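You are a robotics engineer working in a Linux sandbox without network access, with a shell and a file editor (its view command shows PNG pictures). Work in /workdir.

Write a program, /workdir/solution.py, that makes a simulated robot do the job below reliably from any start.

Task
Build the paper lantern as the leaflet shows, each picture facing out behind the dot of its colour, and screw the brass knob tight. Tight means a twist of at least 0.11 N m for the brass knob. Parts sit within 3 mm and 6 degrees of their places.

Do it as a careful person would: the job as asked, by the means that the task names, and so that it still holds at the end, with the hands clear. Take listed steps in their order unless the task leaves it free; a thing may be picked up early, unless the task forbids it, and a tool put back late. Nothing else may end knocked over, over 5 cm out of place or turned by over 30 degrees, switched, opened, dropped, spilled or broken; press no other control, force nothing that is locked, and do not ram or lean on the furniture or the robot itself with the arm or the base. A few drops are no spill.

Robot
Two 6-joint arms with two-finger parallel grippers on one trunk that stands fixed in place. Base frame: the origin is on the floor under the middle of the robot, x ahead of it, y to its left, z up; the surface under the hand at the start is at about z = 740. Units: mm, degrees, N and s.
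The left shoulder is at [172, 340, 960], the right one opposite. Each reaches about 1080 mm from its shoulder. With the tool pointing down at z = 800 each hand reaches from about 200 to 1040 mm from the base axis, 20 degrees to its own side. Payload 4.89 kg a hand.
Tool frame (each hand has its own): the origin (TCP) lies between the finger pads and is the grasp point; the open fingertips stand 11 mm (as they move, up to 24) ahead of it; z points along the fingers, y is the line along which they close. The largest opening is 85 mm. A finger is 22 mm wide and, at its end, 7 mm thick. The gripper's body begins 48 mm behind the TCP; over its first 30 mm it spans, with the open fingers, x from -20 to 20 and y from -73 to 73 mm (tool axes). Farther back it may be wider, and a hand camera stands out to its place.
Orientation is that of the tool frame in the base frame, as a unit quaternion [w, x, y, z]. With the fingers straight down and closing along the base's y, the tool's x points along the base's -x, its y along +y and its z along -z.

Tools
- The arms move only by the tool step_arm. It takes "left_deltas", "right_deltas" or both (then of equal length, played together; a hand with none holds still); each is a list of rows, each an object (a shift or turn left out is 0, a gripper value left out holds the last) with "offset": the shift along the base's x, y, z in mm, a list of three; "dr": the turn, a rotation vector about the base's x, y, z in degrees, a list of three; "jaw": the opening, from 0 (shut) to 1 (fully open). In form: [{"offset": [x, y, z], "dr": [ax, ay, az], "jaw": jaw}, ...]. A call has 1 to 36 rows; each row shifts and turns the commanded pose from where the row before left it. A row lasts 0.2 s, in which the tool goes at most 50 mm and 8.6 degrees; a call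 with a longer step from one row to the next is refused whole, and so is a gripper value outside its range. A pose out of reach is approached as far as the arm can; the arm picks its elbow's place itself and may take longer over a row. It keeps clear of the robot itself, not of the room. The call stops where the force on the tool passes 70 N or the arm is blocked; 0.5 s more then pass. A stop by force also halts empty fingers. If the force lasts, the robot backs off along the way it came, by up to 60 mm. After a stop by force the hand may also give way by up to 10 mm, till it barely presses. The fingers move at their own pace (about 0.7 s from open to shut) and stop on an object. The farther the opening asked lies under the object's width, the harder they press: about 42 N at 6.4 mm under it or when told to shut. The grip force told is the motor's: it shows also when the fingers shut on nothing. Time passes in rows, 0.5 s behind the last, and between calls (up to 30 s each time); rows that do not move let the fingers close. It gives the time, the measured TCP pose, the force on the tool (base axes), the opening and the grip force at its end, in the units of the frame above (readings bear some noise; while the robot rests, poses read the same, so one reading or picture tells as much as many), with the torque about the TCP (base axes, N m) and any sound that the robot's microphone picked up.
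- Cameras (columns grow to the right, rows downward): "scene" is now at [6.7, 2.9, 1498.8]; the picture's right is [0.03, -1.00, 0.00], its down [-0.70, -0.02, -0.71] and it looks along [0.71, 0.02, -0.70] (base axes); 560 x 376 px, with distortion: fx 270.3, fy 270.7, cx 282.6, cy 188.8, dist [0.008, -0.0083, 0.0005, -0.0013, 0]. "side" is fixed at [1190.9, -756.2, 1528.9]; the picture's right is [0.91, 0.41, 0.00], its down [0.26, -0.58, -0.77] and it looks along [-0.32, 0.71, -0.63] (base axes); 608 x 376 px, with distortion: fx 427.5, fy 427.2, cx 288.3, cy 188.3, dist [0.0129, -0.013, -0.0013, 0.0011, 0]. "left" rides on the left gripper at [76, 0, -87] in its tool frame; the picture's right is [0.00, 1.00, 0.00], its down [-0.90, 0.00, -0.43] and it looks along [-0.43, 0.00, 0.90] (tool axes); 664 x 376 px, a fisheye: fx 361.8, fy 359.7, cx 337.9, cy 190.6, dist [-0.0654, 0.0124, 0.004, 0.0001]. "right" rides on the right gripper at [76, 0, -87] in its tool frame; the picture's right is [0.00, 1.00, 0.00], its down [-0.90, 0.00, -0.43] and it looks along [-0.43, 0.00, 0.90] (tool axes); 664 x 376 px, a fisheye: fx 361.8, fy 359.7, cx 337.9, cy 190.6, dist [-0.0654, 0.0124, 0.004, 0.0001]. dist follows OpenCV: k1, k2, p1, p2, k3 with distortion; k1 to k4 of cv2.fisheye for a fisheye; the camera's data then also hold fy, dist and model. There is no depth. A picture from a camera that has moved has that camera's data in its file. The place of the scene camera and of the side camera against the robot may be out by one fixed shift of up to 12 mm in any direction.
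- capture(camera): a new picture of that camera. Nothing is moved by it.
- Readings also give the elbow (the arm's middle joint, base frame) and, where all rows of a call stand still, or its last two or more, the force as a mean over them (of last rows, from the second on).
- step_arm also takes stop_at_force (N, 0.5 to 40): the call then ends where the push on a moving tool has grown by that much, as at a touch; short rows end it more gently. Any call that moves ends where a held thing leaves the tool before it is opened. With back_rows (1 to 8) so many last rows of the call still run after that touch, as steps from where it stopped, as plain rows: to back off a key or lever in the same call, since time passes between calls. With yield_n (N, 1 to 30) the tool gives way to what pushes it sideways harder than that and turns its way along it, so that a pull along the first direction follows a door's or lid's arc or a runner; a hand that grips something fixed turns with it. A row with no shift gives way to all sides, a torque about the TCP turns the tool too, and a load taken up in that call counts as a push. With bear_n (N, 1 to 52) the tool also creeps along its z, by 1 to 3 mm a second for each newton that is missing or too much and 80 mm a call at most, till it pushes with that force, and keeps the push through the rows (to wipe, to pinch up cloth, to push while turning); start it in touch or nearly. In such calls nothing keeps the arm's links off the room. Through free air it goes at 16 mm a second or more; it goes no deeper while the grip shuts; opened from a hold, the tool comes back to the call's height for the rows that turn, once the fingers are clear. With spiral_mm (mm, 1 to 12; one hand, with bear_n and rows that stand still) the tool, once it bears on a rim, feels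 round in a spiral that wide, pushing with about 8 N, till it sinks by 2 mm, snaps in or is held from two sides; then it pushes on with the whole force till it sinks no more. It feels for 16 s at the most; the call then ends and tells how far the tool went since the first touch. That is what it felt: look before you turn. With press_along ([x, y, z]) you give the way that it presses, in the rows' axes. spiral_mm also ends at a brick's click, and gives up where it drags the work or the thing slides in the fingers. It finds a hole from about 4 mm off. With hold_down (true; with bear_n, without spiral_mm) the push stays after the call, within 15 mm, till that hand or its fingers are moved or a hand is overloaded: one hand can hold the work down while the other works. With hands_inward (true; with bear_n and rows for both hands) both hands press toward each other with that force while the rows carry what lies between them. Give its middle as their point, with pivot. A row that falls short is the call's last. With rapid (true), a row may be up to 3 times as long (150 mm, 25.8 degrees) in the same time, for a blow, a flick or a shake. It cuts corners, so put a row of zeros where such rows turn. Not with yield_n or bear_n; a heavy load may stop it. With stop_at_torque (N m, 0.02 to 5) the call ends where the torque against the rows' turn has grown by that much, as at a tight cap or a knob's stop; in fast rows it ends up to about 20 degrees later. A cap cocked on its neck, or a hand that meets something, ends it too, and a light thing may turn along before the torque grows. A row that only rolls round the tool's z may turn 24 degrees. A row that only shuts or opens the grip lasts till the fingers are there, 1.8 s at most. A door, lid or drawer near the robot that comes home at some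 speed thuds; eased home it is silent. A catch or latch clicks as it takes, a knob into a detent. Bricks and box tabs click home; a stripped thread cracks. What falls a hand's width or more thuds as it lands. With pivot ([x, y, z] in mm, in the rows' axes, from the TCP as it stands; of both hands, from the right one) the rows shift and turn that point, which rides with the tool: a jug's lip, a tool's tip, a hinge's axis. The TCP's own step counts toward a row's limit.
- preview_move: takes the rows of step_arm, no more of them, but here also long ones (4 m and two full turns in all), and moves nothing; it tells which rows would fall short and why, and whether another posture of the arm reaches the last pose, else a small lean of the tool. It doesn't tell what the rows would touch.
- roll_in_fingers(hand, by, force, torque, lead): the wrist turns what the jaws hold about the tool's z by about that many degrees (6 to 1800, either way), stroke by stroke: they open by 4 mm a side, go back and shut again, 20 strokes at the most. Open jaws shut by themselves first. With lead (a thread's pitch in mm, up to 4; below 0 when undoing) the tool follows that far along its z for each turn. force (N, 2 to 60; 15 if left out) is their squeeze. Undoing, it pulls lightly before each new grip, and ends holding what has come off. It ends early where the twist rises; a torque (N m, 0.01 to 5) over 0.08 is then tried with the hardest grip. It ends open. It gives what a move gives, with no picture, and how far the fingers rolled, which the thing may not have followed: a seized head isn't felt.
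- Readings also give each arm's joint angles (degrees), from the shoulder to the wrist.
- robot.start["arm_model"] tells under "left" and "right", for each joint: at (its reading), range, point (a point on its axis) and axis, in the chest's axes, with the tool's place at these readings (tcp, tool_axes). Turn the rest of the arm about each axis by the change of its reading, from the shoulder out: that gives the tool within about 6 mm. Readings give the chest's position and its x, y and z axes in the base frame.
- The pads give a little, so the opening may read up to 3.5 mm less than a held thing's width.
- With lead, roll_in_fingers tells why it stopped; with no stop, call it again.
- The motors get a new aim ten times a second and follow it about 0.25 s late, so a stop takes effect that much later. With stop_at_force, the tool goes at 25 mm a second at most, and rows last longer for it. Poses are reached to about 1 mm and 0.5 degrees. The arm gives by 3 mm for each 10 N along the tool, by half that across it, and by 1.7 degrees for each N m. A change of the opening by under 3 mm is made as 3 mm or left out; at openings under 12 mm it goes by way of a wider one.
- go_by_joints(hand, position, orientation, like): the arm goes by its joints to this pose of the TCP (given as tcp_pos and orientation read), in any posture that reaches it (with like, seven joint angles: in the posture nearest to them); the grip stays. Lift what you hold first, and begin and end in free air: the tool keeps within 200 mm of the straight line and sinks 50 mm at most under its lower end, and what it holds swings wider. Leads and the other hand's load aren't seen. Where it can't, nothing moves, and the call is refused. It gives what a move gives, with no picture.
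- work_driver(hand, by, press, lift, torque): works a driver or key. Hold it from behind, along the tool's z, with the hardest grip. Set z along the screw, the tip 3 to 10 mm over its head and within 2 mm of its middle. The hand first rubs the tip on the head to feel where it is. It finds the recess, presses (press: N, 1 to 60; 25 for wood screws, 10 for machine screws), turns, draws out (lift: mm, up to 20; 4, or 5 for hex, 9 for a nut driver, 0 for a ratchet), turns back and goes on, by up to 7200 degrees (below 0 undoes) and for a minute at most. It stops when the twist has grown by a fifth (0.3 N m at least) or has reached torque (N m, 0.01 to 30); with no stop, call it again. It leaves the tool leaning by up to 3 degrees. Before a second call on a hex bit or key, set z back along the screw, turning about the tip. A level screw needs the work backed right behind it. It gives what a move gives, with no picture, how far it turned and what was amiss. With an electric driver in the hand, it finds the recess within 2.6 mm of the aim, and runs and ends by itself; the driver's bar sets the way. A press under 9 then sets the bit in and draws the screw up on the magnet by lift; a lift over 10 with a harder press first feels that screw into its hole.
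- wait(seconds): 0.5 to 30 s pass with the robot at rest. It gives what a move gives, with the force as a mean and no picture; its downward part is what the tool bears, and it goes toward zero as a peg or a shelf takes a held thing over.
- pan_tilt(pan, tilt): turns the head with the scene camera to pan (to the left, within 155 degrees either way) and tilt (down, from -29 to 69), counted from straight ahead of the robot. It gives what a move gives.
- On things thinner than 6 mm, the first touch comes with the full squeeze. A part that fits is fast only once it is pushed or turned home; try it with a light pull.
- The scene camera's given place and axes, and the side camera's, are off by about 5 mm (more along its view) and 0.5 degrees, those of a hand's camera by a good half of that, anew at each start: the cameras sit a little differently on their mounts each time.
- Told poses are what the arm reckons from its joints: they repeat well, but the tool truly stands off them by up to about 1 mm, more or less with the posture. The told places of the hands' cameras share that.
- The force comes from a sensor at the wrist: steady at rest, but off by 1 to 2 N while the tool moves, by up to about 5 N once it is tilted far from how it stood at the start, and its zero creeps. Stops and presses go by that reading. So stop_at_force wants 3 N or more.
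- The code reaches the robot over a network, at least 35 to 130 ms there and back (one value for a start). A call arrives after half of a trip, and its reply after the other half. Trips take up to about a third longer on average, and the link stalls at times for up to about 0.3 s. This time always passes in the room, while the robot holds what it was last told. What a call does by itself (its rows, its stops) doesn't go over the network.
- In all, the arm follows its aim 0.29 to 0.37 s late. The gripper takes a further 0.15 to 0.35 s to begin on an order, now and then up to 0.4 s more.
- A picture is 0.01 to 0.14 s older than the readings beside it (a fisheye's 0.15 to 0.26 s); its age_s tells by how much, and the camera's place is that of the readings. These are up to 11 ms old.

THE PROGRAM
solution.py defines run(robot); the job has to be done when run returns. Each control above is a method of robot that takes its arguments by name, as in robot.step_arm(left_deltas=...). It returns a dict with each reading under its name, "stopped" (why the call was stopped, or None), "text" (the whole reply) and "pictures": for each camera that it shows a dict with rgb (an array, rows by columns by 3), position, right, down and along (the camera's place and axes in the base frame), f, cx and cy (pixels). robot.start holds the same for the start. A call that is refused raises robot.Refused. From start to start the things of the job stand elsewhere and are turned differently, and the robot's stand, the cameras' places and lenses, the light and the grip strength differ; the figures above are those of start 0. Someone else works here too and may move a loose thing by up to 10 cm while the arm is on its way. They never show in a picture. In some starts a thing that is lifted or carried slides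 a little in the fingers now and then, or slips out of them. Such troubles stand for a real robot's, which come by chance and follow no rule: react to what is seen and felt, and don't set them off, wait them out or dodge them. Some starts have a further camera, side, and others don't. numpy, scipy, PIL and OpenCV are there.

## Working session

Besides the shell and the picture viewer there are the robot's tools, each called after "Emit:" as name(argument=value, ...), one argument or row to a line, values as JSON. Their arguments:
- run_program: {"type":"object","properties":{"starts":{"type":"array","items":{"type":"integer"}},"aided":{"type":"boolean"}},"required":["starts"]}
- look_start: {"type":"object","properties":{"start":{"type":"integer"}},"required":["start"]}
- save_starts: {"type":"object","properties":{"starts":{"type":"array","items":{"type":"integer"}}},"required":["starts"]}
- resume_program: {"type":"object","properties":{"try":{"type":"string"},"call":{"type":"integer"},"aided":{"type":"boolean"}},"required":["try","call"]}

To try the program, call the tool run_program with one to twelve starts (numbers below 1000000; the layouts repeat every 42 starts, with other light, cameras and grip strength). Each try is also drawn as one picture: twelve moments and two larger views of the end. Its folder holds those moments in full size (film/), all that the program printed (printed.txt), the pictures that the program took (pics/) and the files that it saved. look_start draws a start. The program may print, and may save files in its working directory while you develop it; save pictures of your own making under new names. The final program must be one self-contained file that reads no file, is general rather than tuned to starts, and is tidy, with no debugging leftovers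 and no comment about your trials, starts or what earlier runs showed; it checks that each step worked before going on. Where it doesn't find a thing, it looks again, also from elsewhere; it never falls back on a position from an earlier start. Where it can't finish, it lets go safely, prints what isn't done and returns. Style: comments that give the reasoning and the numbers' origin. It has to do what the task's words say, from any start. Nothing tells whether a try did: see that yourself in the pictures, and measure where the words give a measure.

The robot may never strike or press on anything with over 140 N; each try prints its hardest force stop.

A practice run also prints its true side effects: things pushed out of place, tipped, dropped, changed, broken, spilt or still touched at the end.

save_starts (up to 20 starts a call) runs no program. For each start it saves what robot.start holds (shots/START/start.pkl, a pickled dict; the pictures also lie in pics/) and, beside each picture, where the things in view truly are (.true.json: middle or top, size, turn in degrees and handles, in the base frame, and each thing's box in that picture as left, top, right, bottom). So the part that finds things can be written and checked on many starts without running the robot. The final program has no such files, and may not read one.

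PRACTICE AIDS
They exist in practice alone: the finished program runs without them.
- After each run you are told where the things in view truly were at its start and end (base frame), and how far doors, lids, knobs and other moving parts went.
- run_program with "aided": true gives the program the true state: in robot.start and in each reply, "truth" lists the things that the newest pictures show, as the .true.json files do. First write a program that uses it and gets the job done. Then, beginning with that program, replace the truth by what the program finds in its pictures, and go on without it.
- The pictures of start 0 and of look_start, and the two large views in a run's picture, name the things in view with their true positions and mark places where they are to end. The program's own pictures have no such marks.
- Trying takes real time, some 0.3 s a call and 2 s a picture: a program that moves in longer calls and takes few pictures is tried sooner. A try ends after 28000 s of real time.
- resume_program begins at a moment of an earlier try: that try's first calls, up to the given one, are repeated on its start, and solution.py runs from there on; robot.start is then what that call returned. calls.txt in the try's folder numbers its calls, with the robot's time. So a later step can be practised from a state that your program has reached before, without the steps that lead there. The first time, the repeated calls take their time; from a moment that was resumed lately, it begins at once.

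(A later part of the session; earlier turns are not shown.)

Emit:
run_program(
  starts=[254,299,349,397,446,491,535,585],
  aided=true,
)

```text
start 254: the program ran to its end; ended at 813 s after 353 calls; force stops 0; side effects: an lid is still touched; picture: runs/024_start254/film.png
truly, at the start (base frame, mm): battery candle middle [673.0, 296.0, 765.0], turned 101.0 degrees; frosted glass chimney middle [560.0, 216.0, 773.0], turned 104.0 degrees; grooved post middle [698.0, 409.0, 812.0], turned 66.0 degrees; grooved post middle [652.0, 430.0, 812.0], turned -24.0 degrees; grooved post middle [606.0, 450.0, 812.0], turned -114.0 degrees; grooved post middle [561.0, 471.0, 812.0], turned -24.0 degrees; yellow ginkgo panel middle [591.0, -239.0, 800.0], turned 96.0 degrees; red maple panel middle [511.0, -252.0, 800.0], turned 92.0 degrees; green bamboo panel middle [603.0, -346.0, 800.0], turned 96.0 degrees; purple violet panel middle [508.0, -144.0, 800.0], turned 92.0 degrees; top frame middle [842.0, -224.0, 745.0], turned -178.0 degrees; lantern lid middle [382.0, 337.0, 757.0], turned 108.0 degrees; brass knob middle [581.0, -13.0, 751.0], turned 116.0 degrees; panel holder middle [510.0, -198.0, 754.0], turned 92.0 degrees; leaflet middle [340.0, -5.0, 873.0], turned 90.0 degrees; panel holder middle [598.0, -292.0, 754.0], turned 96.0 degrees
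truly, at the end (base frame, mm): battery candle middle [699.0, 50.0, 784.0], turned 81.0 degrees; frosted glass chimney middle [701.0, 50.0, 791.0], turned 85.0 degrees; grooved post middle [759.0, 11.0, 823.0], turned 106.0 degrees; grooved post middle [664.0, -16.0, 823.0], turned 15.0 degrees; grooved post middle [731.0, 107.0, 823.0], turned -165.0 degrees; grooved post middle [637.0, 79.0, 823.0], turned -74.0 degrees; yellow ginkgo panel middle [745.0, 60.0, 812.0], turned 106.0 degrees; red maple panel middle [685.0, 93.0, 812.0], turned -164.0 degrees; green bamboo panel middle [651.0, 31.0, 812.0], turned -74.0 degrees; purple violet panel middle [712.0, -2.0, 812.0], turned 16.0 degrees; top frame middle [697.0, 45.0, 885.0], turned -164.0 degrees; lantern lid middle [327.0, 429.0, 1102.0], turned 2.0 degrees; brass knob middle [327.0, 429.0, 1126.0], turned -11.0 degrees
Trying again: the lid has left the fingers.
Not finished: the knob does not stand on the lid. Put in so far: candle, chimney, post, post, post, post, green panel, purple panel, red panel, yellow panel, frame, lid, knob.
calls 353 clock 813 real 972 cpu 41

start 299: the program ran to its end; ended at 790 s after 347 calls; force stops 0; side effects: none; picture: runs/024_start299/film.png
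truly, at the start (base frame, mm): battery candle middle [616.0, 195.0, 765.0], turned 103.0 degrees; frosted glass chimney middle [728.0, 295.0, 773.0], turned 46.0 degrees; grooved post middle [689.0, 466.0, 812.0], turned 91.0 degrees; grooved post middle [639.0, 465.0, 812.0], turned 1.0 degrees; grooved post middle [589.0, 464.0, 812.0], turned -89.0 degrees; grooved post middle [539.0, 464.0, 812.0], turned 1.0 degrees; yellow ginkgo panel middle [785.0, -316.0, 800.0], turned 84.0 degrees; red maple panel middle [660.0, -323.0, 800.0], turned 84.0 degrees; green bamboo panel middle [773.0, -423.0, 800.0], turned 84.0 degrees; purple violet panel middle [671.0, -216.0, 800.0], turned 84.0 degrees; top frame middle [972.0, -147.0, 745.0], turned -128.0 degrees; lantern lid middle [821.0, 430.0, 757.0], turned 91.0 degrees; brass knob middle [659.0, 133.0, 751.0], turned -169.0 degrees; post holder middle [614.0, 465.0, 749.0], turned 91.0 degrees; leaflet middle [446.0, 35.0, 873.0], turned 87.0 degrees; panel holder middle [665.0, -269.0, 754.0], turned 84.0 degrees
truly, at the end (base frame, mm): battery candle middle [800.0, 50.0, 783.0], turned 83.0 degrees; frosted glass chimney middle [800.0, 50.0, 791.0], turned 25.0 degrees; grooved post middle [848.0, 2.0, 812.0], turned 89.0 degrees; grooved post middle [752.0, 2.0, 812.0], turned 0.0 degrees; grooved post middle [848.0, 98.0, 812.0], turned 180.0 degrees; grooved post middle [752.0, 98.0, 812.0], turned -91.0 degrees; yellow ginkgo panel middle [848.0, 49.0, 812.0], turned 90.0 degrees; red maple panel middle [801.0, 98.0, 812.0], turned 179.0 degrees; green bamboo panel middle [752.0, 50.0, 812.0], turned -90.0 degrees; purple violet panel middle [799.0, 2.0, 812.0], turned 0.0 degrees; top frame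 middle [800.0, 50.0, 873.0], turned -91.0 degrees; lantern lid middle [800.0, 50.0, 889.0], turned 88.0 degrees; brass knob middle [800.0, 50.0, 914.0], turned 128.0 degrees
The lantern is built and its knob is tight.
calls 347 clock 790 real 955 cpu 36

start 349: the program ran to its end; ended at 978 s after 409 calls; force stops 0; side effects: none; picture: runs/024_start349/film.png
truly, at the start (base frame, mm): battery candle middle [670.0, 164.0, 765.0], turned -68.0 degrees; frosted glass chimney middle [926.0, 440.0, 773.0], turned 92.0 degrees; grooved post middle [795.0, 419.0, 812.0], turned 92.0 degrees; grooved post middle [745.0, 416.0, 812.0], turned 2.0 degrees; grooved post middle [695.0, 414.0, 812.0], turned -88.0 degrees; grooved post middle [645.0, 412.0, 812.0], turned 2.0 degrees; yellow ginkgo panel middle [815.0, -370.0, 800.0], turned 124.0 degrees; red maple panel middle [602.0, -350.0, 800.0], turned 95.0 degrees; green bamboo panel middle [876.0, -459.0, 800.0], turned 124.0 degrees; purple violet panel middle [593.0, -243.0, 800.0], turned 95.0 degrees; top frame middle [952.0, -196.0, 745.0], turned -63.0 degrees; lantern lid middle [832.0, 242.0, 757.0], turned 60.0 degrees; brass knob middle [967.0, 180.0, 751.0], turned -11.0 degrees; panel holder middle [597.0, -297.0, 754.0], turned 95.0 degrees; post holder middle [720.0, 415.0, 749.0], turned 92.0 degrees; leaflet middle [498.0, 81.0, 873.0], turned 87.0 degrees
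truly, at the end (base frame, mm): battery candle middle [850.0, 0.0, 783.0], turned -88.0 degrees; frosted glass chimney middle [851.0, -2.0, 791.0], turned 31.0 degrees; grooved post middle [898.0, -48.0, 812.0], turned 89.0 degrees; grooved post middle [802.0, -48.0, 812.0], turned -1.0 degrees; grooved post middle [898.0, 48.0, 812.0], turned 179.0 degrees; grooved post middle [802.0, 48.0, 812.0], turned -91.0 degrees; yellow ginkgo panel middle [898.0, -1.0, 812.0], turned 89.0 degrees; red maple panel middle [851.0, 48.0, 812.0], turned 179.0 degrees; green bamboo panel middle [802.0, 0.0, 812.0], turned -91.0 degrees; purple violet panel middle [850.0, -48.0, 812.0], turned -1.0 degrees; top frame middle [850.0, 0.0, 874.0], turned -91.0 degrees; lantern lid middle [850.0, 0.0, 890.0], turned 88.0 degrees; brass knob middle [850.0, 0.0, 914.0], turned -117.0 degrees
The lantern is built and its knob is tight.
calls 409 clock 978 real 1129 cpu 39

start 397: the program ran to its end; ended at 258 s after 122 calls; force stops 0; side effects: none; picture: runs/024_start397/film.png
truly, at the start (base frame, mm): battery candle middle [1044.0, 155.0, 765.0], turned 101.0 degrees; frosted glass chimney middle [834.0, 338.0, 773.0], turned -159.0 degrees; grooved post middle [743.0, 358.0, 812.0], turned 119.0 degrees; grooved post middle [700.0, 334.0, 812.0], turned 29.0 degrees; grooved post middle [656.0, 309.0, 812.0], turned -61.0 degrees; grooved post middle [612.0, 285.0, 812.0], turned 29.0 degrees; yellow ginkgo panel middle [743.0, -388.0, 800.0], turned 91.0 degrees; red maple panel middle [675.0, -294.0, 800.0], turned 91.0 degrees; green bamboo panel middle [744.0, -496.0, 800.0], turned 91.0 degrees; purple violet panel middle [673.0, -186.0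, 800.0], turned 91.0 degrees; top frame middle [921.0, -306.0, 745.0], turned 63.0 degrees; lantern lid middle [650.0, 491.0, 757.0], turned -106.0 degrees; brass knob middle [644.0, 81.0, 751.0], turned -36.0 degrees; panel holder middle [674.0, -240.0, 754.0], turned 91.0 degrees; leaflet middle [461.0, -2.0, 873.0], turned 94.0 degrees; post holder middle [678.0, 322.0, 749.0], turned 119.0 degrees
truly, at the end (base frame, mm): battery candle middle [800.0, -50.0, 783.0], turned 61.0 degrees; frosted glass chimney middle [834.0, 338.0, 773.0], turned -159.0 degrees; grooved post middle [743.0, 358.0, 812.0], turned 119.0 degrees; grooved post middle [700.0, 334.0, 812.0], turned 29.0 degrees; grooved post middle [656.0, 309.0, 812.0], turned -61.0 degrees; grooved post middle [612.0, 285.0, 812.0], turned 29.0 degrees; yellow ginkgo panel middle [743.0, -388.0, 800.0], turned 91.0 degrees; red maple panel middle [675.0, -294.0, 800.0], turned 91.0 degrees; green bamboo panel middle [744.0, -496.0, 800.0], turned 91.0 degrees; purple violet panel middle [673.0, -186.0, 800.0], turned 91.0 degrees; top frame middle [921.0, -306.0, 745.0], turned 63.0 degrees; lantern lid middle [650.0, 491.0, 757.0], turned -106.0 degrees; brass knob middle [644.0, 81.0, 751.0], turned -36.0 degrees
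Trying again: the candle is not seen in its place.
Not finished: the candle is nowhere to be seen. Put in so far: nothing.
calls 122 clock 258 real 229 cpu 36

start 446: the program ran to its end; ended at 878 s after 441 calls; force stops 0; side effects: none; picture: runs/024_start446/film.png
truly, at the start (base frame, mm): battery candle middle [717.0, 183.0, 765.0], turned -57.0 degrees; frosted glass chimney middle [982.0, 82.0, 773.0], turned -133.0 degrees; grooved post middle [874.0, 535.0, 812.0], turned 111.0 degrees; grooved post middle [827.0, 518.0, 812.0], turned 21.0 degrees; grooved post middle [780.0, 500.0, 812.0], turned -69.0 degrees; grooved post middle [733.0, 482.0, 812.0], turned 21.0 degrees; yellow ginkgo panel middle [902.0, -299.0, 800.0], turned 72.0 degrees; red maple panel middle [674.0, -328.0, 800.0], turned 99.0 degrees; green bamboo panel middle [868.0, -401.0, 800.0], turned 72.0 degrees; purple violet panel middle [657.0, -221.0, 800.0], turned 99.0 degrees; top frame middle [856.0, -143.0, 745.0], turned 12.0 degrees; lantern lid middle [539.0, 351.0, 757.0], turned 115.0 degrees; brass knob middle [941.0, 202.0, 751.0], turned 119.0 degrees; leaflet middle [491.0, 47.0, 873.0], turned 94.0 degrees; panel holder middle [666.0, -275.0, 754.0], turned 99.0 degrees; post holder middle [804.0, 509.0, 749.0], turned 111.0 degrees
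truly, at the end (base frame, mm): battery candle middle [850.0, 50.0, 783.0], turned -80.0 degrees; frosted glass chimney middle [850.0, 50.0, 791.0], turned -133.0 degrees; grooved post middle [898.0, 2.0, 812.0], turned 90.0 degrees; grooved post middle [802.0, 1.0, 812.0], turned 0.0 degrees; grooved post middle [898.0, 98.0, 812.0], turned -180.0 degrees; grooved post middle [802.0, 98.0, 812.0], turned -90.0 degrees; yellow ginkgo panel middle [898.0, 49.0, 812.0], turned 90.0 degrees; red maple panel middle [850.0, 98.0, 812.0], turned -180.0 degrees; green bamboo panel middle [802.0, 49.0, 812.0], turned -90.0 degrees; purple violet panel middle [851.0, 1.0, 812.0], turned 0.0 degrees; top frame middle [850.0, 50.0, 874.0], turned 0.0 degrees; lantern lid middle [978.0, 182.0, 770.0], turned 152.0 degrees; brass knob middle [956.0, 193.0, 753.0], turned 129.0 degrees
Trying again: the knob does not go in.
Trying again: the knob is not where it was.
Trying again: the knob is not where it was.
Trying again: the knob is not where it was.
Trying again: the knob is not where it was.
Trying again: the knob is not where it was.
Trying again: the knob is not where it was.
Trying again: the knob is not where it was.
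Not finished: the knob could not be put in. Put in so far: candle, chimney, post, post, post, post, green panel, purple panel, red panel, yellow panel, frame, lid.
calls 441 clock 878 real 958 cpu 48

start 491: the program ran to its end; ended at 859 s after 363 calls; force stops 0; side effects: none; picture: runs/024_start491/film.png
truly, at the start (base frame, mm): battery candle middle [749.0, 243.0, 765.0], turned 82.0 degrees; frosted glass chimney middle [1012.0, 3.0, 773.0], turned -101.0 degrees; grooved post middle [959.0, 453.0, 812.0], turned 115.0 degrees; grooved post middle [913.0, 432.0, 812.0], turned 25.0 degrees; grooved post middle [868.0, 410.0, 812.0], turned -65.0 degrees; grooved post middle [823.0, 389.0, 812.0], turned 25.0 degrees; yellow ginkgo panel middle [801.0, -291.0, 800.0], turned 92.0 degrees; red maple panel middle [723.0, -374.0, 800.0], turned 92.0 degrees; green bamboo panel middle [803.0, -399.0, 800.0], turned 92.0 degrees; purple violet panel middle [720.0, -266.0, 800.0], turned 92.0 degrees; top frame middle [971.0, -221.0, 745.0], turned 175.0 degrees; lantern lid middle [973.0, 153.0, 757.0], turned -34.0 degrees; brass knob middle [698.0, -80.0, 751.0], turned 116.0 degrees; leaflet middle [494.0, -87.0, 873.0], turned 91.0 degrees; panel holder middle [722.0, -320.0, 754.0], turned 92.0 degrees
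truly, at the end (base frame, mm): battery candle middle [850.0, -50.0, 783.0], turned 62.0 degrees; frosted glass chimney middle [849.0, -50.0, 791.0], turned -81.0 degrees; grooved post middle [898.0, -98.0, 812.0], turned 90.0 degrees; grooved post middle [802.0, -98.0, 812.0], turned 0.0 degrees; grooved post middle [898.0, -2.0, 812.0], turned 179.0 degrees; grooved post middle [802.0, -2.0, 812.0], turned -91.0 degrees; yellow ginkgo panel middle [898.0, -51.0, 812.0], turned 89.0 degrees; red maple panel middle [851.0, -2.0, 812.0], turned 180.0 degrees; green bamboo panel middle [802.0, -50.0, 812.0], turned -91.0 degrees; purple violet panel middle [850.0, -98.0, 812.0], turned 0.0 degrees; top frame middle [850.0, -50.0, 874.0], turned 89.0 degrees; lantern lid middle [850.0, -50.0, 890.0], turned -2.0 degrees; brass knob middle [850.0, -50.0, 914.0], turned 127.0 degrees
The lantern is built and its knob is tight.
calls 363 clock 859 real 1018 cpu 41

start 535: the program ran to its end; ended at 1001 s after 410 calls; force stops 0; side effects: none; picture: runs/024_start535/film.png
truly, at the start (base frame, mm): battery candle middle [781.0, -144.0, 765.0], turned 100.0 degrees; frosted glass chimney middle [729.0, 288.0, 773.0], turned -104.0 degrees; grooved post middle [918.0, 483.0, 812.0], turned 97.0 degrees; grooved post middle [869.0, 476.0, 812.0], turned 7.0 degrees; grooved post middle [819.0, 470.0, 812.0], turned -83.0 degrees; grooved post middle [770.0, 463.0, 812.0], turned 7.0 degrees; yellow ginkgo panel middle [897.0, -272.0, 800.0], turned 113.0 degrees; red maple panel middle [663.0, -222.0, 800.0], turned 74.0 degrees; green bamboo panel middle [939.0, -371.0, 800.0], turned 113.0 degrees; purple violet panel middle [692.0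, -118.0, 800.0], turned 74.0 degrees; top frame middle [707.0, 22.0, 745.0], turned 4.0 degrees; lantern lid middle [492.0, 401.0, 757.0], turned -5.0 degrees; brass knob middle [896.0, 217.0, 751.0], turned -84.0 degrees; leaflet middle [500.0, -48.0, 873.0], turned 92.0 degrees; panel holder middle [677.0, -170.0, 754.0], turned 74.0 degrees; post holder middle [844.0, 473.0, 749.0], turned 97.0 degrees
truly, at the end (base frame, mm): battery candle middle [850.0, 0.0, 783.0], turned 20.0 degrees; frosted glass chimney middle [851.0, 0.0, 791.0], turned -124.0 degrees; grooved post middle [898.0, -48.0, 812.0], turned 90.0 degrees; grooved post middle [802.0, -48.0, 812.0], turned 0.0 degrees; grooved post middle [898.0, 48.0, 812.0], turned 179.0 degrees; grooved post middle [802.0, 48.0, 812.0], turned -90.0 degrees; yellow ginkgo panel middle [898.0, -1.0, 812.0], turned 89.0 degrees; red maple panel middle [851.0, 48.0, 812.0], turned 179.0 degrees; green bamboo panel middle [802.0, 1.0, 812.0], turned -91.0 degrees; purple violet panel middle [849.0, -48.0, 812.0], turned -1.0 degrees; top frame middle [850.0, 0.0, 873.0], turned -1.0 degrees; lantern lid middle [850.0, 0.0, 889.0], turned -2.0 degrees; brass knob middle [850.0, 0.0, 914.0], turned 128.0 degrees
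The lantern is built and its knob is tight.
calls 410 clock 1001 real 1152 cpu 39

start 585: the program ran to its end; ended at 846 s after 356 calls; force stops 0; side effects: none; picture: runs/024_start585/film.png
truly, at the start (base frame, mm): battery candle middle [632.0, 244.0, 765.0], turned -98.0 degrees; frosted glass chimney middle [777.0, 430.0, 773.0], turned 5.0 degrees; grooved post middle [804.0, 315.0, 812.0], turned 91.0 degrees; grooved post middle [754.0, 314.0, 812.0], turned 1.0 degrees; grooved post middle [704.0, 313.0, 812.0], turned -89.0 degrees; grooved post middle [654.0, 312.0, 812.0], turned 1.0 degrees; yellow ginkgo panel middle [736.0, -326.0, 800.0], turned 96.0 degrees; red maple panel middle [609.0, -398.0, 800.0], turned 94.0 degrees; green bamboo panel middle [748.0, -433.0, 800.0], turned 96.0 degrees; purple violet panel middle [602.0, -290.0, 800.0], turned 94.0 degrees; top frame middle [1017.0, -289.0, 745.0], turned -124.0 degrees; lantern lid middle [973.0, 125.0, 757.0], turned 86.0 degrees; brass knob middle [673.0, 128.0, 751.0], turned 144.0 degrees; panel holder middle [605.0, -344.0, 754.0], turned 94.0 degrees; panel holder middle [742.0, -379.0, 754.0], turned 96.0 degrees; leaflet middle [436.0, -111.0, 873.0], turned 88.0 degrees
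truly, at the end (base frame, mm): battery candle middle [800.0, -100.0, 783.0], turned -117.0 degrees; frosted glass chimney middle [801.0, -100.0, 791.0], turned -55.0 degrees; grooved post middle [752.0, -148.0, 812.0], turned 0.0 degrees; grooved post middle [752.0, -52.0, 812.0], turned -90.0 degrees; grooved post middle [848.0, -52.0, 812.0], turned -180.0 degrees; grooved post middle [848.0, -148.0, 812.0], turned 90.0 degrees; yellow ginkgo panel middle [848.0, -100.0, 812.0], turned 89.0 degrees; red maple panel middle [801.0, -52.0, 812.0], turned 179.0 degrees; green bamboo panel middle [752.0, -99.0, 812.0], turned -90.0 degrees; purple violet panel middle [799.0, -148.0, 812.0], turned 0.0 degrees; top frame middle [800.0, -100.0, 874.0], turned -90.0 degrees; lantern lid middle [800.0, -100.0, 890.0], turned 90.0 degrees; brass knob middle [800.0, -100.0, 914.0], turned -146.0 degrees
The lantern is built and its knob is tight.
calls 356 clock 846 real 979 cpu 39
```

```bash
cd /workdir/runs; grep -v 'tip err' 024_start254/log.txt | awk '/choose lid/{c++} c>=2' | cut -c1-200 | head -90
```

```text
== choose lid [382.1 337.  740. ]  right lean -5 cost 1.6 SEAT 0.2s
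#260 t=557  right_deltas=18 rows -> [383.1, 337.4, 842.4] F[-0.7, -0.1, 0.4] T[0.02, -0.09, 0.01] gap 46.0/0.0  
#261 capture right
   confirm lid (-0.3 0.2 0.0|0.0 0.0 -0.0) sup 0.90 T[lantern d[-0.3  0.1  0.5] yaw 108.0/18 tilt 0/0.0]
#262 t=559  right_deltas=3 rows -> [383.0, 337.2, 839.4] F[-0.4, -0.1, -0.1] T[0.01, -0.06, 0.0] gap 46.0/0.1  
#263 t=562  right_deltas=13 rows stop_at_force=6.0 -> [383.2, 337.8, 781.4] F[-0.8, -0.4, 0.2] T[0.04, -0.12, 0.02] gap 46.0/0.1  
#264 capture right
   confirm lid (-0.0 -0.0 0.0|0.0 0.0 -0.0) sup 0.90 T[lantern d[-0.3  0.1  0.5] yaw 108.0/18 tilt 0/0.0]
#265 t=564  right_deltas=3 rows -> [383.5, 336.6, 778.6] F[-0.9, -0.3, 0.2] T[0.03, -0.13, 0.01] gap 46.0/0.0  
#266 t=566  right_deltas=1 rows -> [383.6, 336.6, 779.0] F[0.0, 0.0, 0.5] T[-0.02, 0.0, 0.01] gap 26.0/40.2  
#267 t=570  right_deltas=14 rows stop_at_force=20 -> [383.5, 338.0, 840.8] F[0.0, 0.4, -0.1] T[-0.06, 0.0, 0.0] gap 26.0/40.0  
#268 t=572  right_deltas=18 rows -> [633.1, 131.0, 951.7] F[-0.1, -0.1, -0.5] T[0.0, -0.02, 0.01] gap 16.4/0.0 stopped in row 12 (right hand): the held thing left the tool heard:thud
#269 t=574  right_deltas=6 rows -> [632.9, 131.2, 998.3] F[-0.2, -0.5, 0.1] T[0.06, -0.02, -0.01] gap 18.5/0.0  
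#270 t=578  right_deltas=10 rows -> [557.5, 243.7, 933.0] F[-0.1, 0.7, -0.1] T[-0.1, -0.01, 0.02] gap 85.3/0.1  
#271 capture right
   find lid [592.2 178.4 740. ] 8 score 0.70 0.3s
#272 t=582  right_deltas=7 rows -> [547.7, 131.0, 950.0] F[0.0, -0.5, 0.0] T[0.08, 0.01, 0.02] gap 85.3/0.2  
#273 capture right
   find lid [592.2 178.5 740. ] 8 score 0.75 0.3s
== choose lid [592.2 178.5 740. ]  left lean 0 cost 1.1 SEAT 0.2s
#274 t=588  right_deltas=26 rows -> [330.6, -429.5, 1130.5] F[-0.2, -0.7, -0.1] T[0.1, -0.02, 0.01] gap 85.3/0.1  
#275 t=593  left_deltas=18 rows -> [591.7, 177.9, 840.8] F[0.3, 0.1, 0.5] T[-0.02, 0.05, 0.02] gap 46.0/0.0  
#276 capture left
   confirm lid (0.4 0.2 0.0|0.0 0.0 0.0) sup 0.88 T[lantern d[-0.4 -0.2 -0.5] yaw 98.0/8 tilt 0/0.0]
#277 t=594  left_deltas=3 rows -> [591.8, 178.9, 838.7] F[0.0, 0.1, 0.8] T[-0.02, 0.01, 0.01] gap 46.0/0.0  
#278 t=598  left_deltas=13 rows stop_at_force=6.0 -> [592.0, 178.8, 780.6] F[0.2, 0.1, 0.5] T[-0.01, 0.04, 0.01] gap 46.0/0.0  
#279 capture left
   confirm lid (0.3 -0.1 0.0|-0.0 -0.0 -0.0) sup 0.94 T[lantern d[-0.1 -0.2 -0.5] yaw 98.0/8 tilt 0/0.0]
#280 t=599  left_deltas=3 rows -> [593.2, 179.3, 777.8] F[0.0, -0.2, 0.5] T[0.03, 0.01, 0.02] gap 46.0/0.0  
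#281 t=601  left_deltas=1 rows -> [593.1, 179.3, 777.8] F[0.2, -0.3, 0.5] T[0.02, 0.04, 0.02] gap 26.0/40.4  
#282 t=605  left_deltas=14 rows stop_at_force=20 -> [592.7, 179.3, 840.9] F[0.4, 0.2, -0.4] T[-0.03, 0.06, 0.0] gap 26.0/40.0  
#283 t=609  left_deltas=16 rows -> [700.4, 50.3, 942.3] F[-0.2, 0.3, 0.0] T[-0.06, -0.03, 0.02] gap 26.0/40.6  
#284 capture left
   lantern (-0.0 -0.1 0.0|-0.0 0.0 0.0) sup 0.85
   grip lid (0.2 0.6 -3.9|0.2 -0.5 0.0) sup 0.47 0.92 T[lantern d[0.1 0.8 0.1] yaw 90.0/0 tilt 0/0.5]
   follow frame True moved (0.2 0.3 0.0|0.0 0.1 0.0) off (0.2 0.7 0.3|0.2 0.1 0.1) sup 0.85 0.85 T[top d[0.2 0.7 0.5] yaw -180.0/-0 tilt 0/0.2]
#285 t=612  left_deltas=5 rows stop_at_force=4.0 -> [700.5, 50.6, 924.1] F[0.3, -0.2, -0.3] T[0.02, 0.05, 0.02] gap 26.0/40.5  
#286 t=613  left_deltas=3 rows stop_at_force=4.0 -> [700.7, 50.8, 922.1] F[0.4, 0.0, -0.3] T[-0.01, 0.06, 0.02] gap 26.0/40.1  
#287 t=616  left_deltas=11 rows stop_at_force=4.0 -> [700.6, 50.4, 914.0] F[-0.1, 0.1, 0.9] T[0.01, 0.01, 0.03] gap 26.0/40.1 stopped in row 11 (left hand): TOUCH 
#288 t=618  left_deltas=1 rows -> [700.7, 50.4, 914.0] F[0.0, 0.2, 0.6] T[-0.04, 0.02, 0.02] gap 45.5/0.0  
#289 t=619  left_deltas=5 rows -> [700.5, 50.8, 943.8] F[0.2, 0.6, -0.2] T[-0.08, 0.05, 0.0] gap 45.5/0.1  
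#290 capture left
   lantern (-0.2 0.0 0.0|-0.0 0.0 0.1) sup 0.88
   follow frame True moved (-0.1 0.0 0.0|-0.0 -0.0 0.1) off (0.1 0.7 0.3|0.1 0.1 0.2) sup 0.86 0.86 T[top d[0.1 0.8 0.5] yaw -180.0/0 tilt 0/0.1]
   follow lid True moved (0.2 0.9 0.3|-0.1 -0.1 0.3) off (0.2 0.9 0.3|-0.1 -0.1 0.3) sup 0.95 0.95 T[lantern d[ 0.1 -0.   0.3] yaw 90.0/0 tilt 0/0.2]
#291 t=620  left_deltas=1 rows -> [700.5, 50.8, 943.7] F[-0.1, 0.4, -0.2] T[-0.05, 0.0, 0.01] gap 45.5/0.0  
CHECKPOINT 291
== choose knob [595.2 -20.4 754.9]  left lean -78 cost 5.7 SEAT 0.2s
#292 t=625  left_deltas=17 rows -> [581.8, -13.0, 834.9] F[-0.1, 0.0, -0.2] T[0.03, -0.05, -0.05] gap 42.9/0.0  
#293 capture left
   confirm knob (0.0 0.3 0.0|-0.4 -0.0 0.1) sup 0.86 T[brass d[0.2 0.6 0.2] yaw 116.0/151 tilt 103/103.0]
#294 t=627  left_deltas=3 rows -> [581.9, -12.9, 832.9] F[-0.6, -0.4, 0.0] T[0.08, -0.1, -0.02] gap 42.9/0.0  
#295 t=630  left_deltas=14 rows stop_at_force=6.0 -> [581.9, -12.6, 773.1] F[-0.5, 0.0, -0.2] T[0.03, -0.11, -0.03] gap 42.9/0.2  
#296 capture left
   confirm knob (0.1 0.3 0.5|0.7 0.0 -0.2) sup 0.84 T[brass d[-0.3  1.   0.2] yaw 116.0/152 tilt 103/103.0]
#297 t=632  left_deltas=3 rows -> [580.6, -12.6, 770.3] F[-0.5, -0.7, -0.5] T[0.1, -0.11, 0.0] gap 42.9/0.1  
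#298 t=634  left_deltas=1 rows -> [580.6, -12.5, 770.3] F[-0.5, -0.6, -0.3] T[0.1, -0.12, 0.0] gap 24.4/40.0  
#299 t=638  left_deltas=15 rows stop_at_force=20 -> [580.8, -12.5, 835.9] F[-0.3, 0.0, -1.3] T[0.03, -0.09, -0.06] gap 24.4/40.4  
#300 t=644  left_deltas=29 rows -> [708.6, 65.8, 966.0] F[2.4, -0.2, -1.4] T[-0.15, 0.14, -0.3] gap 24.4/40.2  
#301 capture left
   lantern (0.0 0.0 0.0|0.0 0.0 0.0) sup 0.00
   grip knob (-0.3 0.4 -1.0|0.0 0.8 -0.0) sup 0.70 0.80 T[brass d[ 0.6  0.5 -0.3] yaw 69.0/60 tilt 0/0.9]
   follow lid True moved (0.6 0.5 -0.1|0.1 -0.0 -0.0) off (0.8 1.4 0.1|0.0 -0.1 0.2) sup 0.79 0.78 T[lantern d[0.7 0.5 0.1] yaw 90.0/0 tilt 0/0.1]
#302 t=648  left_deltas=10 rows stop_at_force=4.0 -> [709.2, 67.0, 924.5] F[2.3, -0.1, -1.5] T[-0.15, 0.13, -0.26] gap 24.4/40.3  
#303 t=649  left_deltas=3 rows stop_at_force=4.0 -> [710.2, 66.7, 923.1] F[1.8, -0.3, -1.2] T[-0.1, 0.1, -0.23] gap 24.4/40.3  
#304 t=652  left_deltas=11 rows stop_at_force=4.0 -> [708.9, 66.9, 916.5] F[2.2, 0.2, 0.3] T[-0.24, 0.24, -0.24] gap 24.4/40.3 stopped in row 10 (left hand): TOUCH 
#305 t=653  left_deltas=1 rows -> [708.9, 66.9, 916.5] F[2.1, 0.2, -0.7] T[-0.16, 0.14, -0.24] gap 42.9/0.1  
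#306 t=655  left_deltas=7 rows -> [709.1, 67.1, 965.6] F[2.1, 0.2, -0.9] T[-0.2, 0.16, -0.24] gap 42.9/0.0  
#307 capture left
   lantern (0.0 0.0 0.0|0.0 0.0 0.0) sup 0.00
   follow lid True moved (-0.4 -0.0 0.1|0.2 0.0 0.0) off (0.4 1.4 0.2|0.2 -0.1 0.2) sup 0.90 0.90 T[lantern d[0.3 0.4 0.2] yaw 90.0/0 tilt 0/0.2]
   follow knob True moved (1.7 0.6 0.0|-0.1 0.0 0.0) off (1.7 0.6 0.0|-0.1 0.0 0.0) sup 0.76 0.76 T[brass d[ 0.2  0.8 -0.5] yaw 70.0/60 tilt 0/0.1]
#308 t=656  left_deltas=1 rows -> [709.1, 67.1, 965.5] F[2.1, 0.5, -0.7] T[-0.19, 0.14, -0.23] gap 42.9/0.1  
CHECKPOINT 308
#309 t=665  left_deltas=25 rows -> [699.7, 49.4, 973.6] F[-0.4, 0.2, 0.2] T[-0.04, -0.04, 0.02] gap 42.9/0.1  
#310 capture left
   lantern (-0.3 0.2 0.1|-0.0 0.0 -0.0) sup 0.95
   follow knob True moved (-1.1 -0.1 0.1|0.0 -0.1 0.0) off (0.6 0.5 0.1|-0.1 -0.0 0.0) sup 0.77 0.77 T[brass d[-0.2 -0.2 -0.4] yaw 70.0/60 tilt 0/0.1]
#311 t=668  left_deltas=11 rows stop_at_force=4.0 -> [700.0, 50.4, 924.2] F[-0.5, 0.2, 0.6] T[-0.04, -0.06, 0.02] gap 42.9/0.0  
#312 t=670  left_deltas=1 rows -> [700.2, 50.4, 924.4] F[0.1, 0.4, 0.7] T[-0.05, -0.02, 0.02] gap 24.7/39.8  
#313 t=678  left_deltas=36 rows stop_at_torque=0.08 -> [699.8, 50.1, 923.8] F[0.6, 0.0, 0.4] T[-0.03, 0.1, 0.03] gap 24.7/39.4  
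#314 t=680  left_deltas=1 rows -> [699.6, 50.1, 923.9] F[0.2, 0.2, 0.1] T[-0.04, 0.04, 0.02] gap 42.9/0.0  
#315 t=684  left_deltas=15 rows rapid=True -> [699.4, 49.4, 924.7] F[-0.1, 0.4, 0.5] T[-0.07, 0.01, 0.01] gap 42.9/0.1  
#316 t=686  left_deltas=1 rows -> [699.5, 49.5, 924.7] F[0.3, 0.4, 0.6] T[-0.05, 0.03, 0.01] gap 24.7/39.8  
#317 t=695  left_deltas=36 rows stop_at_torque=0.08 -> [700.0, 49.9, 924.0] F[-0.4, 0.5, 0.3] T[-0.08, -0.05, 0.02] gap 24.7/40.3  
#318 t=696  left_deltas=1 rows -> [700.0, 49.9, 924.1] F[-0.4, 0.5, 0.4] T[-0.07, -0.04, 0.01] gap 43.2/0.0  
#319 t=700  left_deltas=15 rows rapid=True -> [700.1, 49.9, 924.1] F[0.0, 0.2, 0.4] T[-0.04, 0.02, 0.01] gap 43.2/0.1  
#320 t=702  left_deltas=1 rows -> [700.0, 49.9, 924.2] F[-0.1, -0.2, 0.4] T[0.0, 0.02, 0.01] gap 24.7/39.8  
#321 t=710  left_deltas=36 rows stop_at_torque=0.08 -> [700.1, 49.5, 924.3] F[-0.5, 0.5, 0.2] T[-0.08, -0.06, 0.02] gap 24.7/39.8  
#322 t=712  left_deltas=1 rows -> [700.1, 49.5, 924.3] F[-0.3, 0.3, 0.3] T[-0.06, -0.04, 0.01] gap 43.2/0.1  
```

View /workdir/runs/024_start254/film.png

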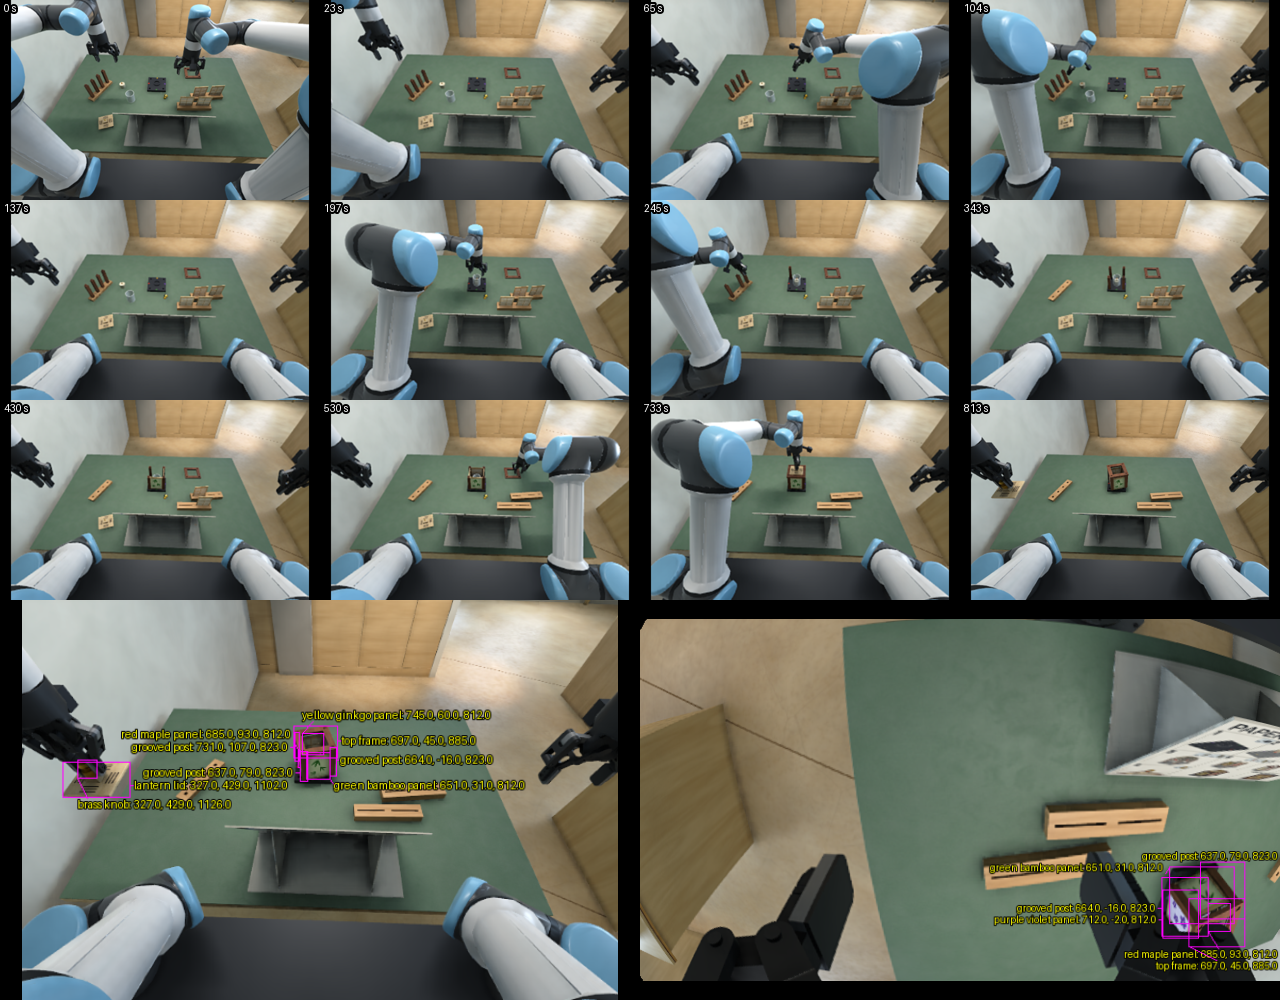

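```bash
cd /workdir/runs; awk '/^#322 /{c=1} c' 024_start254/log.txt | cut -c1-220; for s in 299 349; do echo; grep -B3 -A22 'stop_at_torque.*stopped' 024_start$s/log.txt | cut -c1-150 | head -24; done
```

```text
#322 t=712  left_deltas=1 rows -> [700.1, 49.5, 924.3] F[-0.3, 0.3, 0.3] T[-0.06, -0.04, 0.01] gap 43.2/0.1  
#323 t=716  left_deltas=15 rows rapid=True -> [699.9, 49.7, 924.6] F[-0.1, 0.4, 0.3] T[-0.06, -0.01, 0.01] gap 43.2/0.1  
#324 t=718  left_deltas=1 rows -> [700.1, 49.7, 924.6] F[0.0, 0.3, 0.4] T[-0.03, -0.03, 0.02] gap 24.7/40.4  
#325 t=726  left_deltas=36 rows stop_at_torque=0.08 -> [699.7, 49.9, 924.1] F[0.6, 0.5, 0.5] T[-0.13, 0.09, 0.03] gap 24.7/39.8  
#326 t=727  left_deltas=1 rows -> [699.7, 49.9, 924.1] F[0.3, 0.7, 0.2] T[-0.11, 0.05, 0.01] gap 43.2/0.1  
#327 t=731  left_deltas=15 rows rapid=True -> [699.9, 49.9, 925.0] F[-0.1, 0.4, 0.2] T[-0.06, 0.0, 0.0] gap 43.2/0.0  
#328 t=733  left_deltas=1 rows -> [700.0, 49.9, 925.1] F[-0.1, 0.4, 0.4] T[-0.06, -0.03, 0.0] gap 24.7/40.6  
#329 t=742  left_deltas=36 rows stop_at_torque=0.08 -> [699.7, 49.4, 924.4] F[-0.3, 0.7, 0.5] T[-0.09, -0.05, 0.02] gap 24.7/39.9  
#330 t=743  left_deltas=1 rows -> [699.7, 49.4, 924.4] F[-0.3, 0.5, 0.1] T[-0.07, -0.04, 0.01] gap 43.2/0.1  
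#331 t=747  left_deltas=15 rows rapid=True -> [699.8, 49.9, 924.4] F[-0.4, 0.2, 0.4] T[-0.04, -0.05, 0.0] gap 43.2/0.1  
#332 t=749  left_deltas=1 rows -> [699.9, 49.9, 924.5] F[-0.3, 0.3, 3.0] T[-0.03, -0.05, 0.01] gap 24.7/40.0  
#333 t=759  left_deltas=36 rows stop_at_torque=0.08 -> [700.2, 50.2, 923.9] F[-0.3, 0.2, 0.7] T[-0.06, -0.02, 0.03] gap 24.7/39.8  
#334 t=760  left_deltas=1 rows -> [700.2, 50.1, 923.9] F[-0.1, 0.4, 0.5] T[-0.07, 0.0, 0.01] gap 43.2/0.1  
#335 t=764  left_deltas=15 rows rapid=True -> [699.5, 49.7, 923.9] F[0.0, 0.5, 0.7] T[-0.09, 0.01, 0.01] gap 43.2/0.0  
#336 t=766  left_deltas=1 rows -> [699.8, 49.7, 924.0] F[0.4, 0.5, 0.6] T[-0.07, 0.02, 0.01] gap 24.7/39.6  
#337 t=774  left_deltas=36 rows stop_at_torque=0.08 -> [699.6, 49.8, 924.0] F[0.0, 0.6, 0.6] T[-0.1, -0.01, 0.02] gap 24.7/40.3  
#338 t=775  left_deltas=1 rows -> [699.6, 49.8, 924.0] F[0.0, 0.6, 0.5] T[-0.1, 0.0, 0.01] gap 43.2/0.0  
#339 t=779  left_deltas=15 rows rapid=True -> [699.6, 49.7, 925.3] F[0.1, 0.4, 0.8] T[-0.07, 0.02, 0.0] gap 43.2/0.0  
#340 t=781  left_deltas=1 rows -> [699.7, 49.8, 925.4] F[0.2, 0.5, 0.7] T[-0.07, 0.01, 0.01] gap 24.7/40.0  
#341 t=790  left_deltas=36 rows stop_at_torque=0.08 -> [699.7, 49.3, 924.9] F[0.1, 0.5, 2.0] T[-0.07, 0.02, -0.07] gap 24.7/40.7 stopped in row 36 (left hand): the torque grew by the amount asked 
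#342 t=791  left_deltas=2 rows -> [699.6, 49.4, 924.9] F[0.3, 0.5, 3.4] T[0.0, 0.14, -0.07] gap 24.7/40.6  
#343 t=792  left_deltas=2 rows -> [700.3, 50.5, 924.6] F[-0.8, -0.6, 5.1] T[0.18, 0.09, 0.05] gap 24.7/39.9  
#344 t=793  left_deltas=2 rows -> [700.1, 49.5, 925.0] F[-0.1, 0.2, 6.8] T[-0.04, 0.03, 0.12] gap 24.7/39.7  
#345 t=794  left_deltas=2 rows -> [700.4, 50.2, 924.8] F[0.2, -0.1, 8.8] T[0.04, 0.16, 0.14] gap 24.7/40.3  
#346 t=795  left_deltas=2 rows -> [699.9, 49.9, 924.8] F[0.2, 0.3, 10.2] T[-0.03, 0.1, 0.15] gap 24.7/40.3  
#347 t=796  left_deltas=2 rows -> [700.1, 49.4, 924.5] F[-0.4, 1.2, 12.6] T[-0.08, -0.03, 0.17] gap 24.7/39.6  
#348 t=798  left_deltas=2 rows -> [699.8, 49.3, 924.5] F[0.4, 1.1, 12.6] T[-0.07, 0.09, 0.16] gap 24.7/40.2  
#349 t=799  left_deltas=2 rows -> [700.4, 50.4, 924.6] F[-0.2, 0.0, 14.3] T[-0.05, 0.0, 0.18] gap 24.7/40.3  
#350 t=801  left_deltas=1 rows -> [700.1, 50.1, 924.6] F[0.0, 0.2, 0.4] T[-0.04, 0.01, 0.0] gap 43.2/0.0  
#351 t=804  left_deltas=15 rows rapid=True -> [699.0, 49.9, 917.5] F[0.5, 0.6, 0.3] T[-0.1, 0.08, 0.01] gap 43.2/0.1  
#352 t=806  left_deltas=1 rows -> [699.0, 50.0, 917.9] F[0.6, 1.1, 1.4] T[-0.08, 0.03, -0.66] gap 29.6/40.2  
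   !! screw Lost the knob does not stand on the lid
#353 t=813  left_deltas=32 rows -> [330.2, 429.6, 1129.8] F[0.2, 0.4, -0.4] T[-0.06, 0.04, 0.02] gap 26.0/40.5  

#327 t=747  left_deltas=1 rows -> [799.3, 50.5, 924.1] F[0.5, 0.1, -0.3] T[0.0, 0.08, 0.01] gap 42.3/0.0  
#328 t=751  left_deltas=15 rows rapid=True -> [800.0, 50.6, 923.8] F[0.7, -0.1, -0.4] T[0.02, 0.11, 0.03] gap 42.3/0.0  
#329 t=753  left_deltas=1 rows -> [799.6, 50.6, 924.0] F[0.7, 0.2, -0.4] T[-0.06, 0.14, 0.03] gap 24.8/44.2  
#330 t=761  left_deltas=36 rows stop_at_torque=0.08 -> [799.8, 50.3, 923.4] F[0.3, -0.3, -0.3] T[0.01, 0.05, 0.0] gap 24.8/44.4 stopped in row 36 (lef
#331 t=762  left_deltas=2 rows -> [799.9, 50.4, 923.9] F[0.6, 0.0, 0.0] T[0.0, 0.1, -0.02] gap 24.8/44.3  
#332 t=763  left_deltas=2 rows -> [799.8, 50.9, 923.7] F[0.4, -0.6, 0.2] T[0.03, 0.05, 0.02] gap 24.8/43.6  
#333 t=764  left_deltas=2 rows -> [798.9, 50.6, 923.8] F[0.5, -0.7, -0.7] T[0.02, 0.07, 0.03] gap 24.8/44.0  
#334 t=765  left_deltas=2 rows -> [799.6, 50.7, 923.8] F[-0.1, -0.5, 0.0] T[-0.03, 0.1, 0.17] gap 24.8/43.5  
#335 t=767  left_deltas=1 rows -> [799.7, 50.7, 923.8] F[0.3, 0.0, 0.2] T[0.0, 0.03, 0.01] gap 42.3/0.1  
#336 t=770  left_deltas=15 rows rapid=True -> [799.5, 50.7, 923.7] F[0.5, 0.0, -0.6] T[0.0, 0.07, -0.01] gap 42.3/0.1  
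#337 t=772  left_deltas=1 rows -> [799.4, 50.7, 923.6] F[0.5, 0.1, -0.7] T[-0.01, 0.07, -0.01] gap 24.8/43.4  
#338 t=773  left_deltas=36 rows stop_at_torque=0.08 -> [799.4, 50.7, 923.9] F[1.4, -0.4, -0.3] T[0.04, 0.19, -0.19] gap 24.8/44.1 stopped in row 3 (le
#339 t=774  left_deltas=2 rows -> [799.4, 50.7, 923.9] F[0.6, 0.3, -0.1] T[-0.03, 0.09, -0.18] gap 24.8/43.6  
#340 t=776  left_deltas=2 rows -> [799.4, 50.7, 923.6] F[0.2, -0.3, 1.7] T[0.03, 0.04, 0.01] gap 24.8/43.3  
#341 t=777  left_deltas=2 rows -> [800.6, 50.9, 923.6] F[-0.2, 0.4, 0.5] T[-0.01, 0.03, 0.0] gap 24.8/44.7  
#342 t=778  left_deltas=2 rows -> [799.6, 49.9, 923.9] F[1.0, 0.4, 0.0] T[0.0, 0.11, 0.09] gap 24.8/43.2  
#343 t=779  left_deltas=2 rows -> [799.5, 50.6, 923.8] F[0.7, -0.5, 2.1] T[-0.03, 0.05, 0.2] gap 24.8/43.5  
#344 t=780  left_deltas=2 rows -> [799.5, 50.8, 923.8] F[0.5, 0.0, 2.7] T[-0.03, 0.07, 0.43] gap 24.8/43.6  
#345 t=782  left_deltas=1 rows -> [799.6, 50.9, 922.8] F[0.6, -0.1, 0.0] T[0.0, 0.06, 0.03] gap 42.8/0.0  
#346 t=784  left_deltas=8 rows -> [799.3, 51.2, 982.8] F[0.2, 0.1, -0.4] T[-0.01, 0.02, 0.02] gap 42.8/0.2  
#347 t=790  left_deltas=25 rows -> [329.8, 429.1, 1130.3] F[0.1, -0.2, -0.1] T[0.06, 0.04, -0.02] gap 42.8/0.0  

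#388 t=932  right_deltas=1 rows -> [848.9, 1.1, 923.9] F[-0.1, 0.0, 0.8] T[0.0, 0.0, 0.0] gap 42.9/0.1  
#389 t=937  right_deltas=19 rows -> [851.0, -1.9, 925.4] F[0.4, -0.3, 0.5] T[0.02, 0.07, 0.0] gap 42.9/0.1  
#390 t=939  right_deltas=1 rows -> [850.9, -1.9, 925.5] F[0.7, -0.5, 0.8] T[0.04, 0.14, 0.01] gap 24.7/33.8  
#391 t=944  right_deltas=16 rows stop_at_torque=0.08 -> [848.7, 1.3, 925.3] F[-0.1, -0.4, 1.5] T[0.02, -0.1, -0.04] gap 24.7/33.1 stopped in row 16 (r
#392 t=945  right_deltas=2 rows -> [849.1, 1.5, 925.4] F[0.1, -0.5, 0.1] T[0.01, 0.01, 0.11] gap 24.7/33.4  
#393 t=947  right_deltas=2 rows -> [848.2, 1.4, 925.4] F[0.0, -0.3, 3.2] T[-0.03, 0.02, 0.12] gap 24.7/32.8  
#394 t=948  right_deltas=2 rows -> [849.5, 1.5, 925.5] F[-0.2, -0.6, 3.5] T[0.05, 0.01, 0.15] gap 24.4/32.5  
#395 t=949  right_deltas=2 rows -> [848.3, 1.4, 925.2] F[0.0, -0.4, 5.0] T[0.0, -0.02, 0.11] gap 24.4/33.1  
#396 t=951  right_deltas=1 rows -> [848.2, 1.4, 925.2] F[-0.1, -0.2, 0.7] T[0.02, -0.01, 0.02] gap 42.9/0.0  
#397 t=955  right_deltas=19 rows -> [851.3, -2.1, 924.1] F[0.7, -0.2, 0.6] T[0.03, 0.1, 0.01] gap 42.9/0.0  
#398 t=958  right_deltas=1 rows -> [851.2, -2.1, 924.2] F[0.3, -0.1, 1.3] T[-0.01, 0.1, 0.01] gap 24.7/30.3  
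#399 t=958  right_deltas=16 rows stop_at_torque=0.08 -> [851.3, -2.1, 924.3] F[0.6, 0.1, 1.2] T[-0.07, 0.09, -0.02] gap 24.7/29.5 stopped in row 3 (ri
#400 t=960  right_deltas=2 rows -> [851.4, -1.9, 924.6] F[0.8, 0.2, 1.1] T[-0.08, 0.16, -0.14] gap 24.7/29.9  
#401 t=962  right_deltas=2 rows -> [850.1, -2.4, 925.8] F[0.6, 0.1, -0.1] T[-0.03, 0.1, 0.0] gap 24.7/29.9  
#402 t=963  right_deltas=2 rows -> [851.2, -2.3, 925.1] F[0.3, 0.2, -0.5] T[-0.04, 0.06, 0.02] gap 24.7/29.8  
#403 t=964  right_deltas=2 rows -> [850.3, -2.3, 925.1] F[0.5, 0.6, -0.9] T[-0.08, 0.08, 0.01] gap 24.7/29.3  
#404 t=965  right_deltas=2 rows -> [850.7, -2.3, 925.1] F[0.8, 0.0, 0.0] T[-0.01, 0.09, 0.19] gap 24.7/30.1  
#405 t=966  right_deltas=2 rows -> [850.5, -2.3, 925.0] F[0.9, 0.3, 1.0] T[-0.06, 0.11, 0.19] gap 24.7/29.6  
#406 t=967  right_deltas=2 rows -> [850.4, -2.3, 924.9] F[0.5, 0.1, 0.5] T[-0.01, 0.08, 0.21] gap 24.7/29.7  
#407 t=969  right_deltas=1 rows -> [850.4, -2.3, 924.9] F[0.4, 0.4, 0.3] T[-0.06, 0.08, 0.04] gap 42.9/0.1  
#408 t=972  right_deltas=8 rows -> [850.3, -2.1, 984.7] F[0.4, 0.1, 0.2] T[-0.03, 0.07, 0.0] gap 42.9/0.1  
#409 t=978  right_deltas=29 rows -> [331.3, -429.1, 1130.1] F[0.2, 0.0, 0.9] T[0.01, 0.03, 0.0] gap 42.9/0.1  
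```

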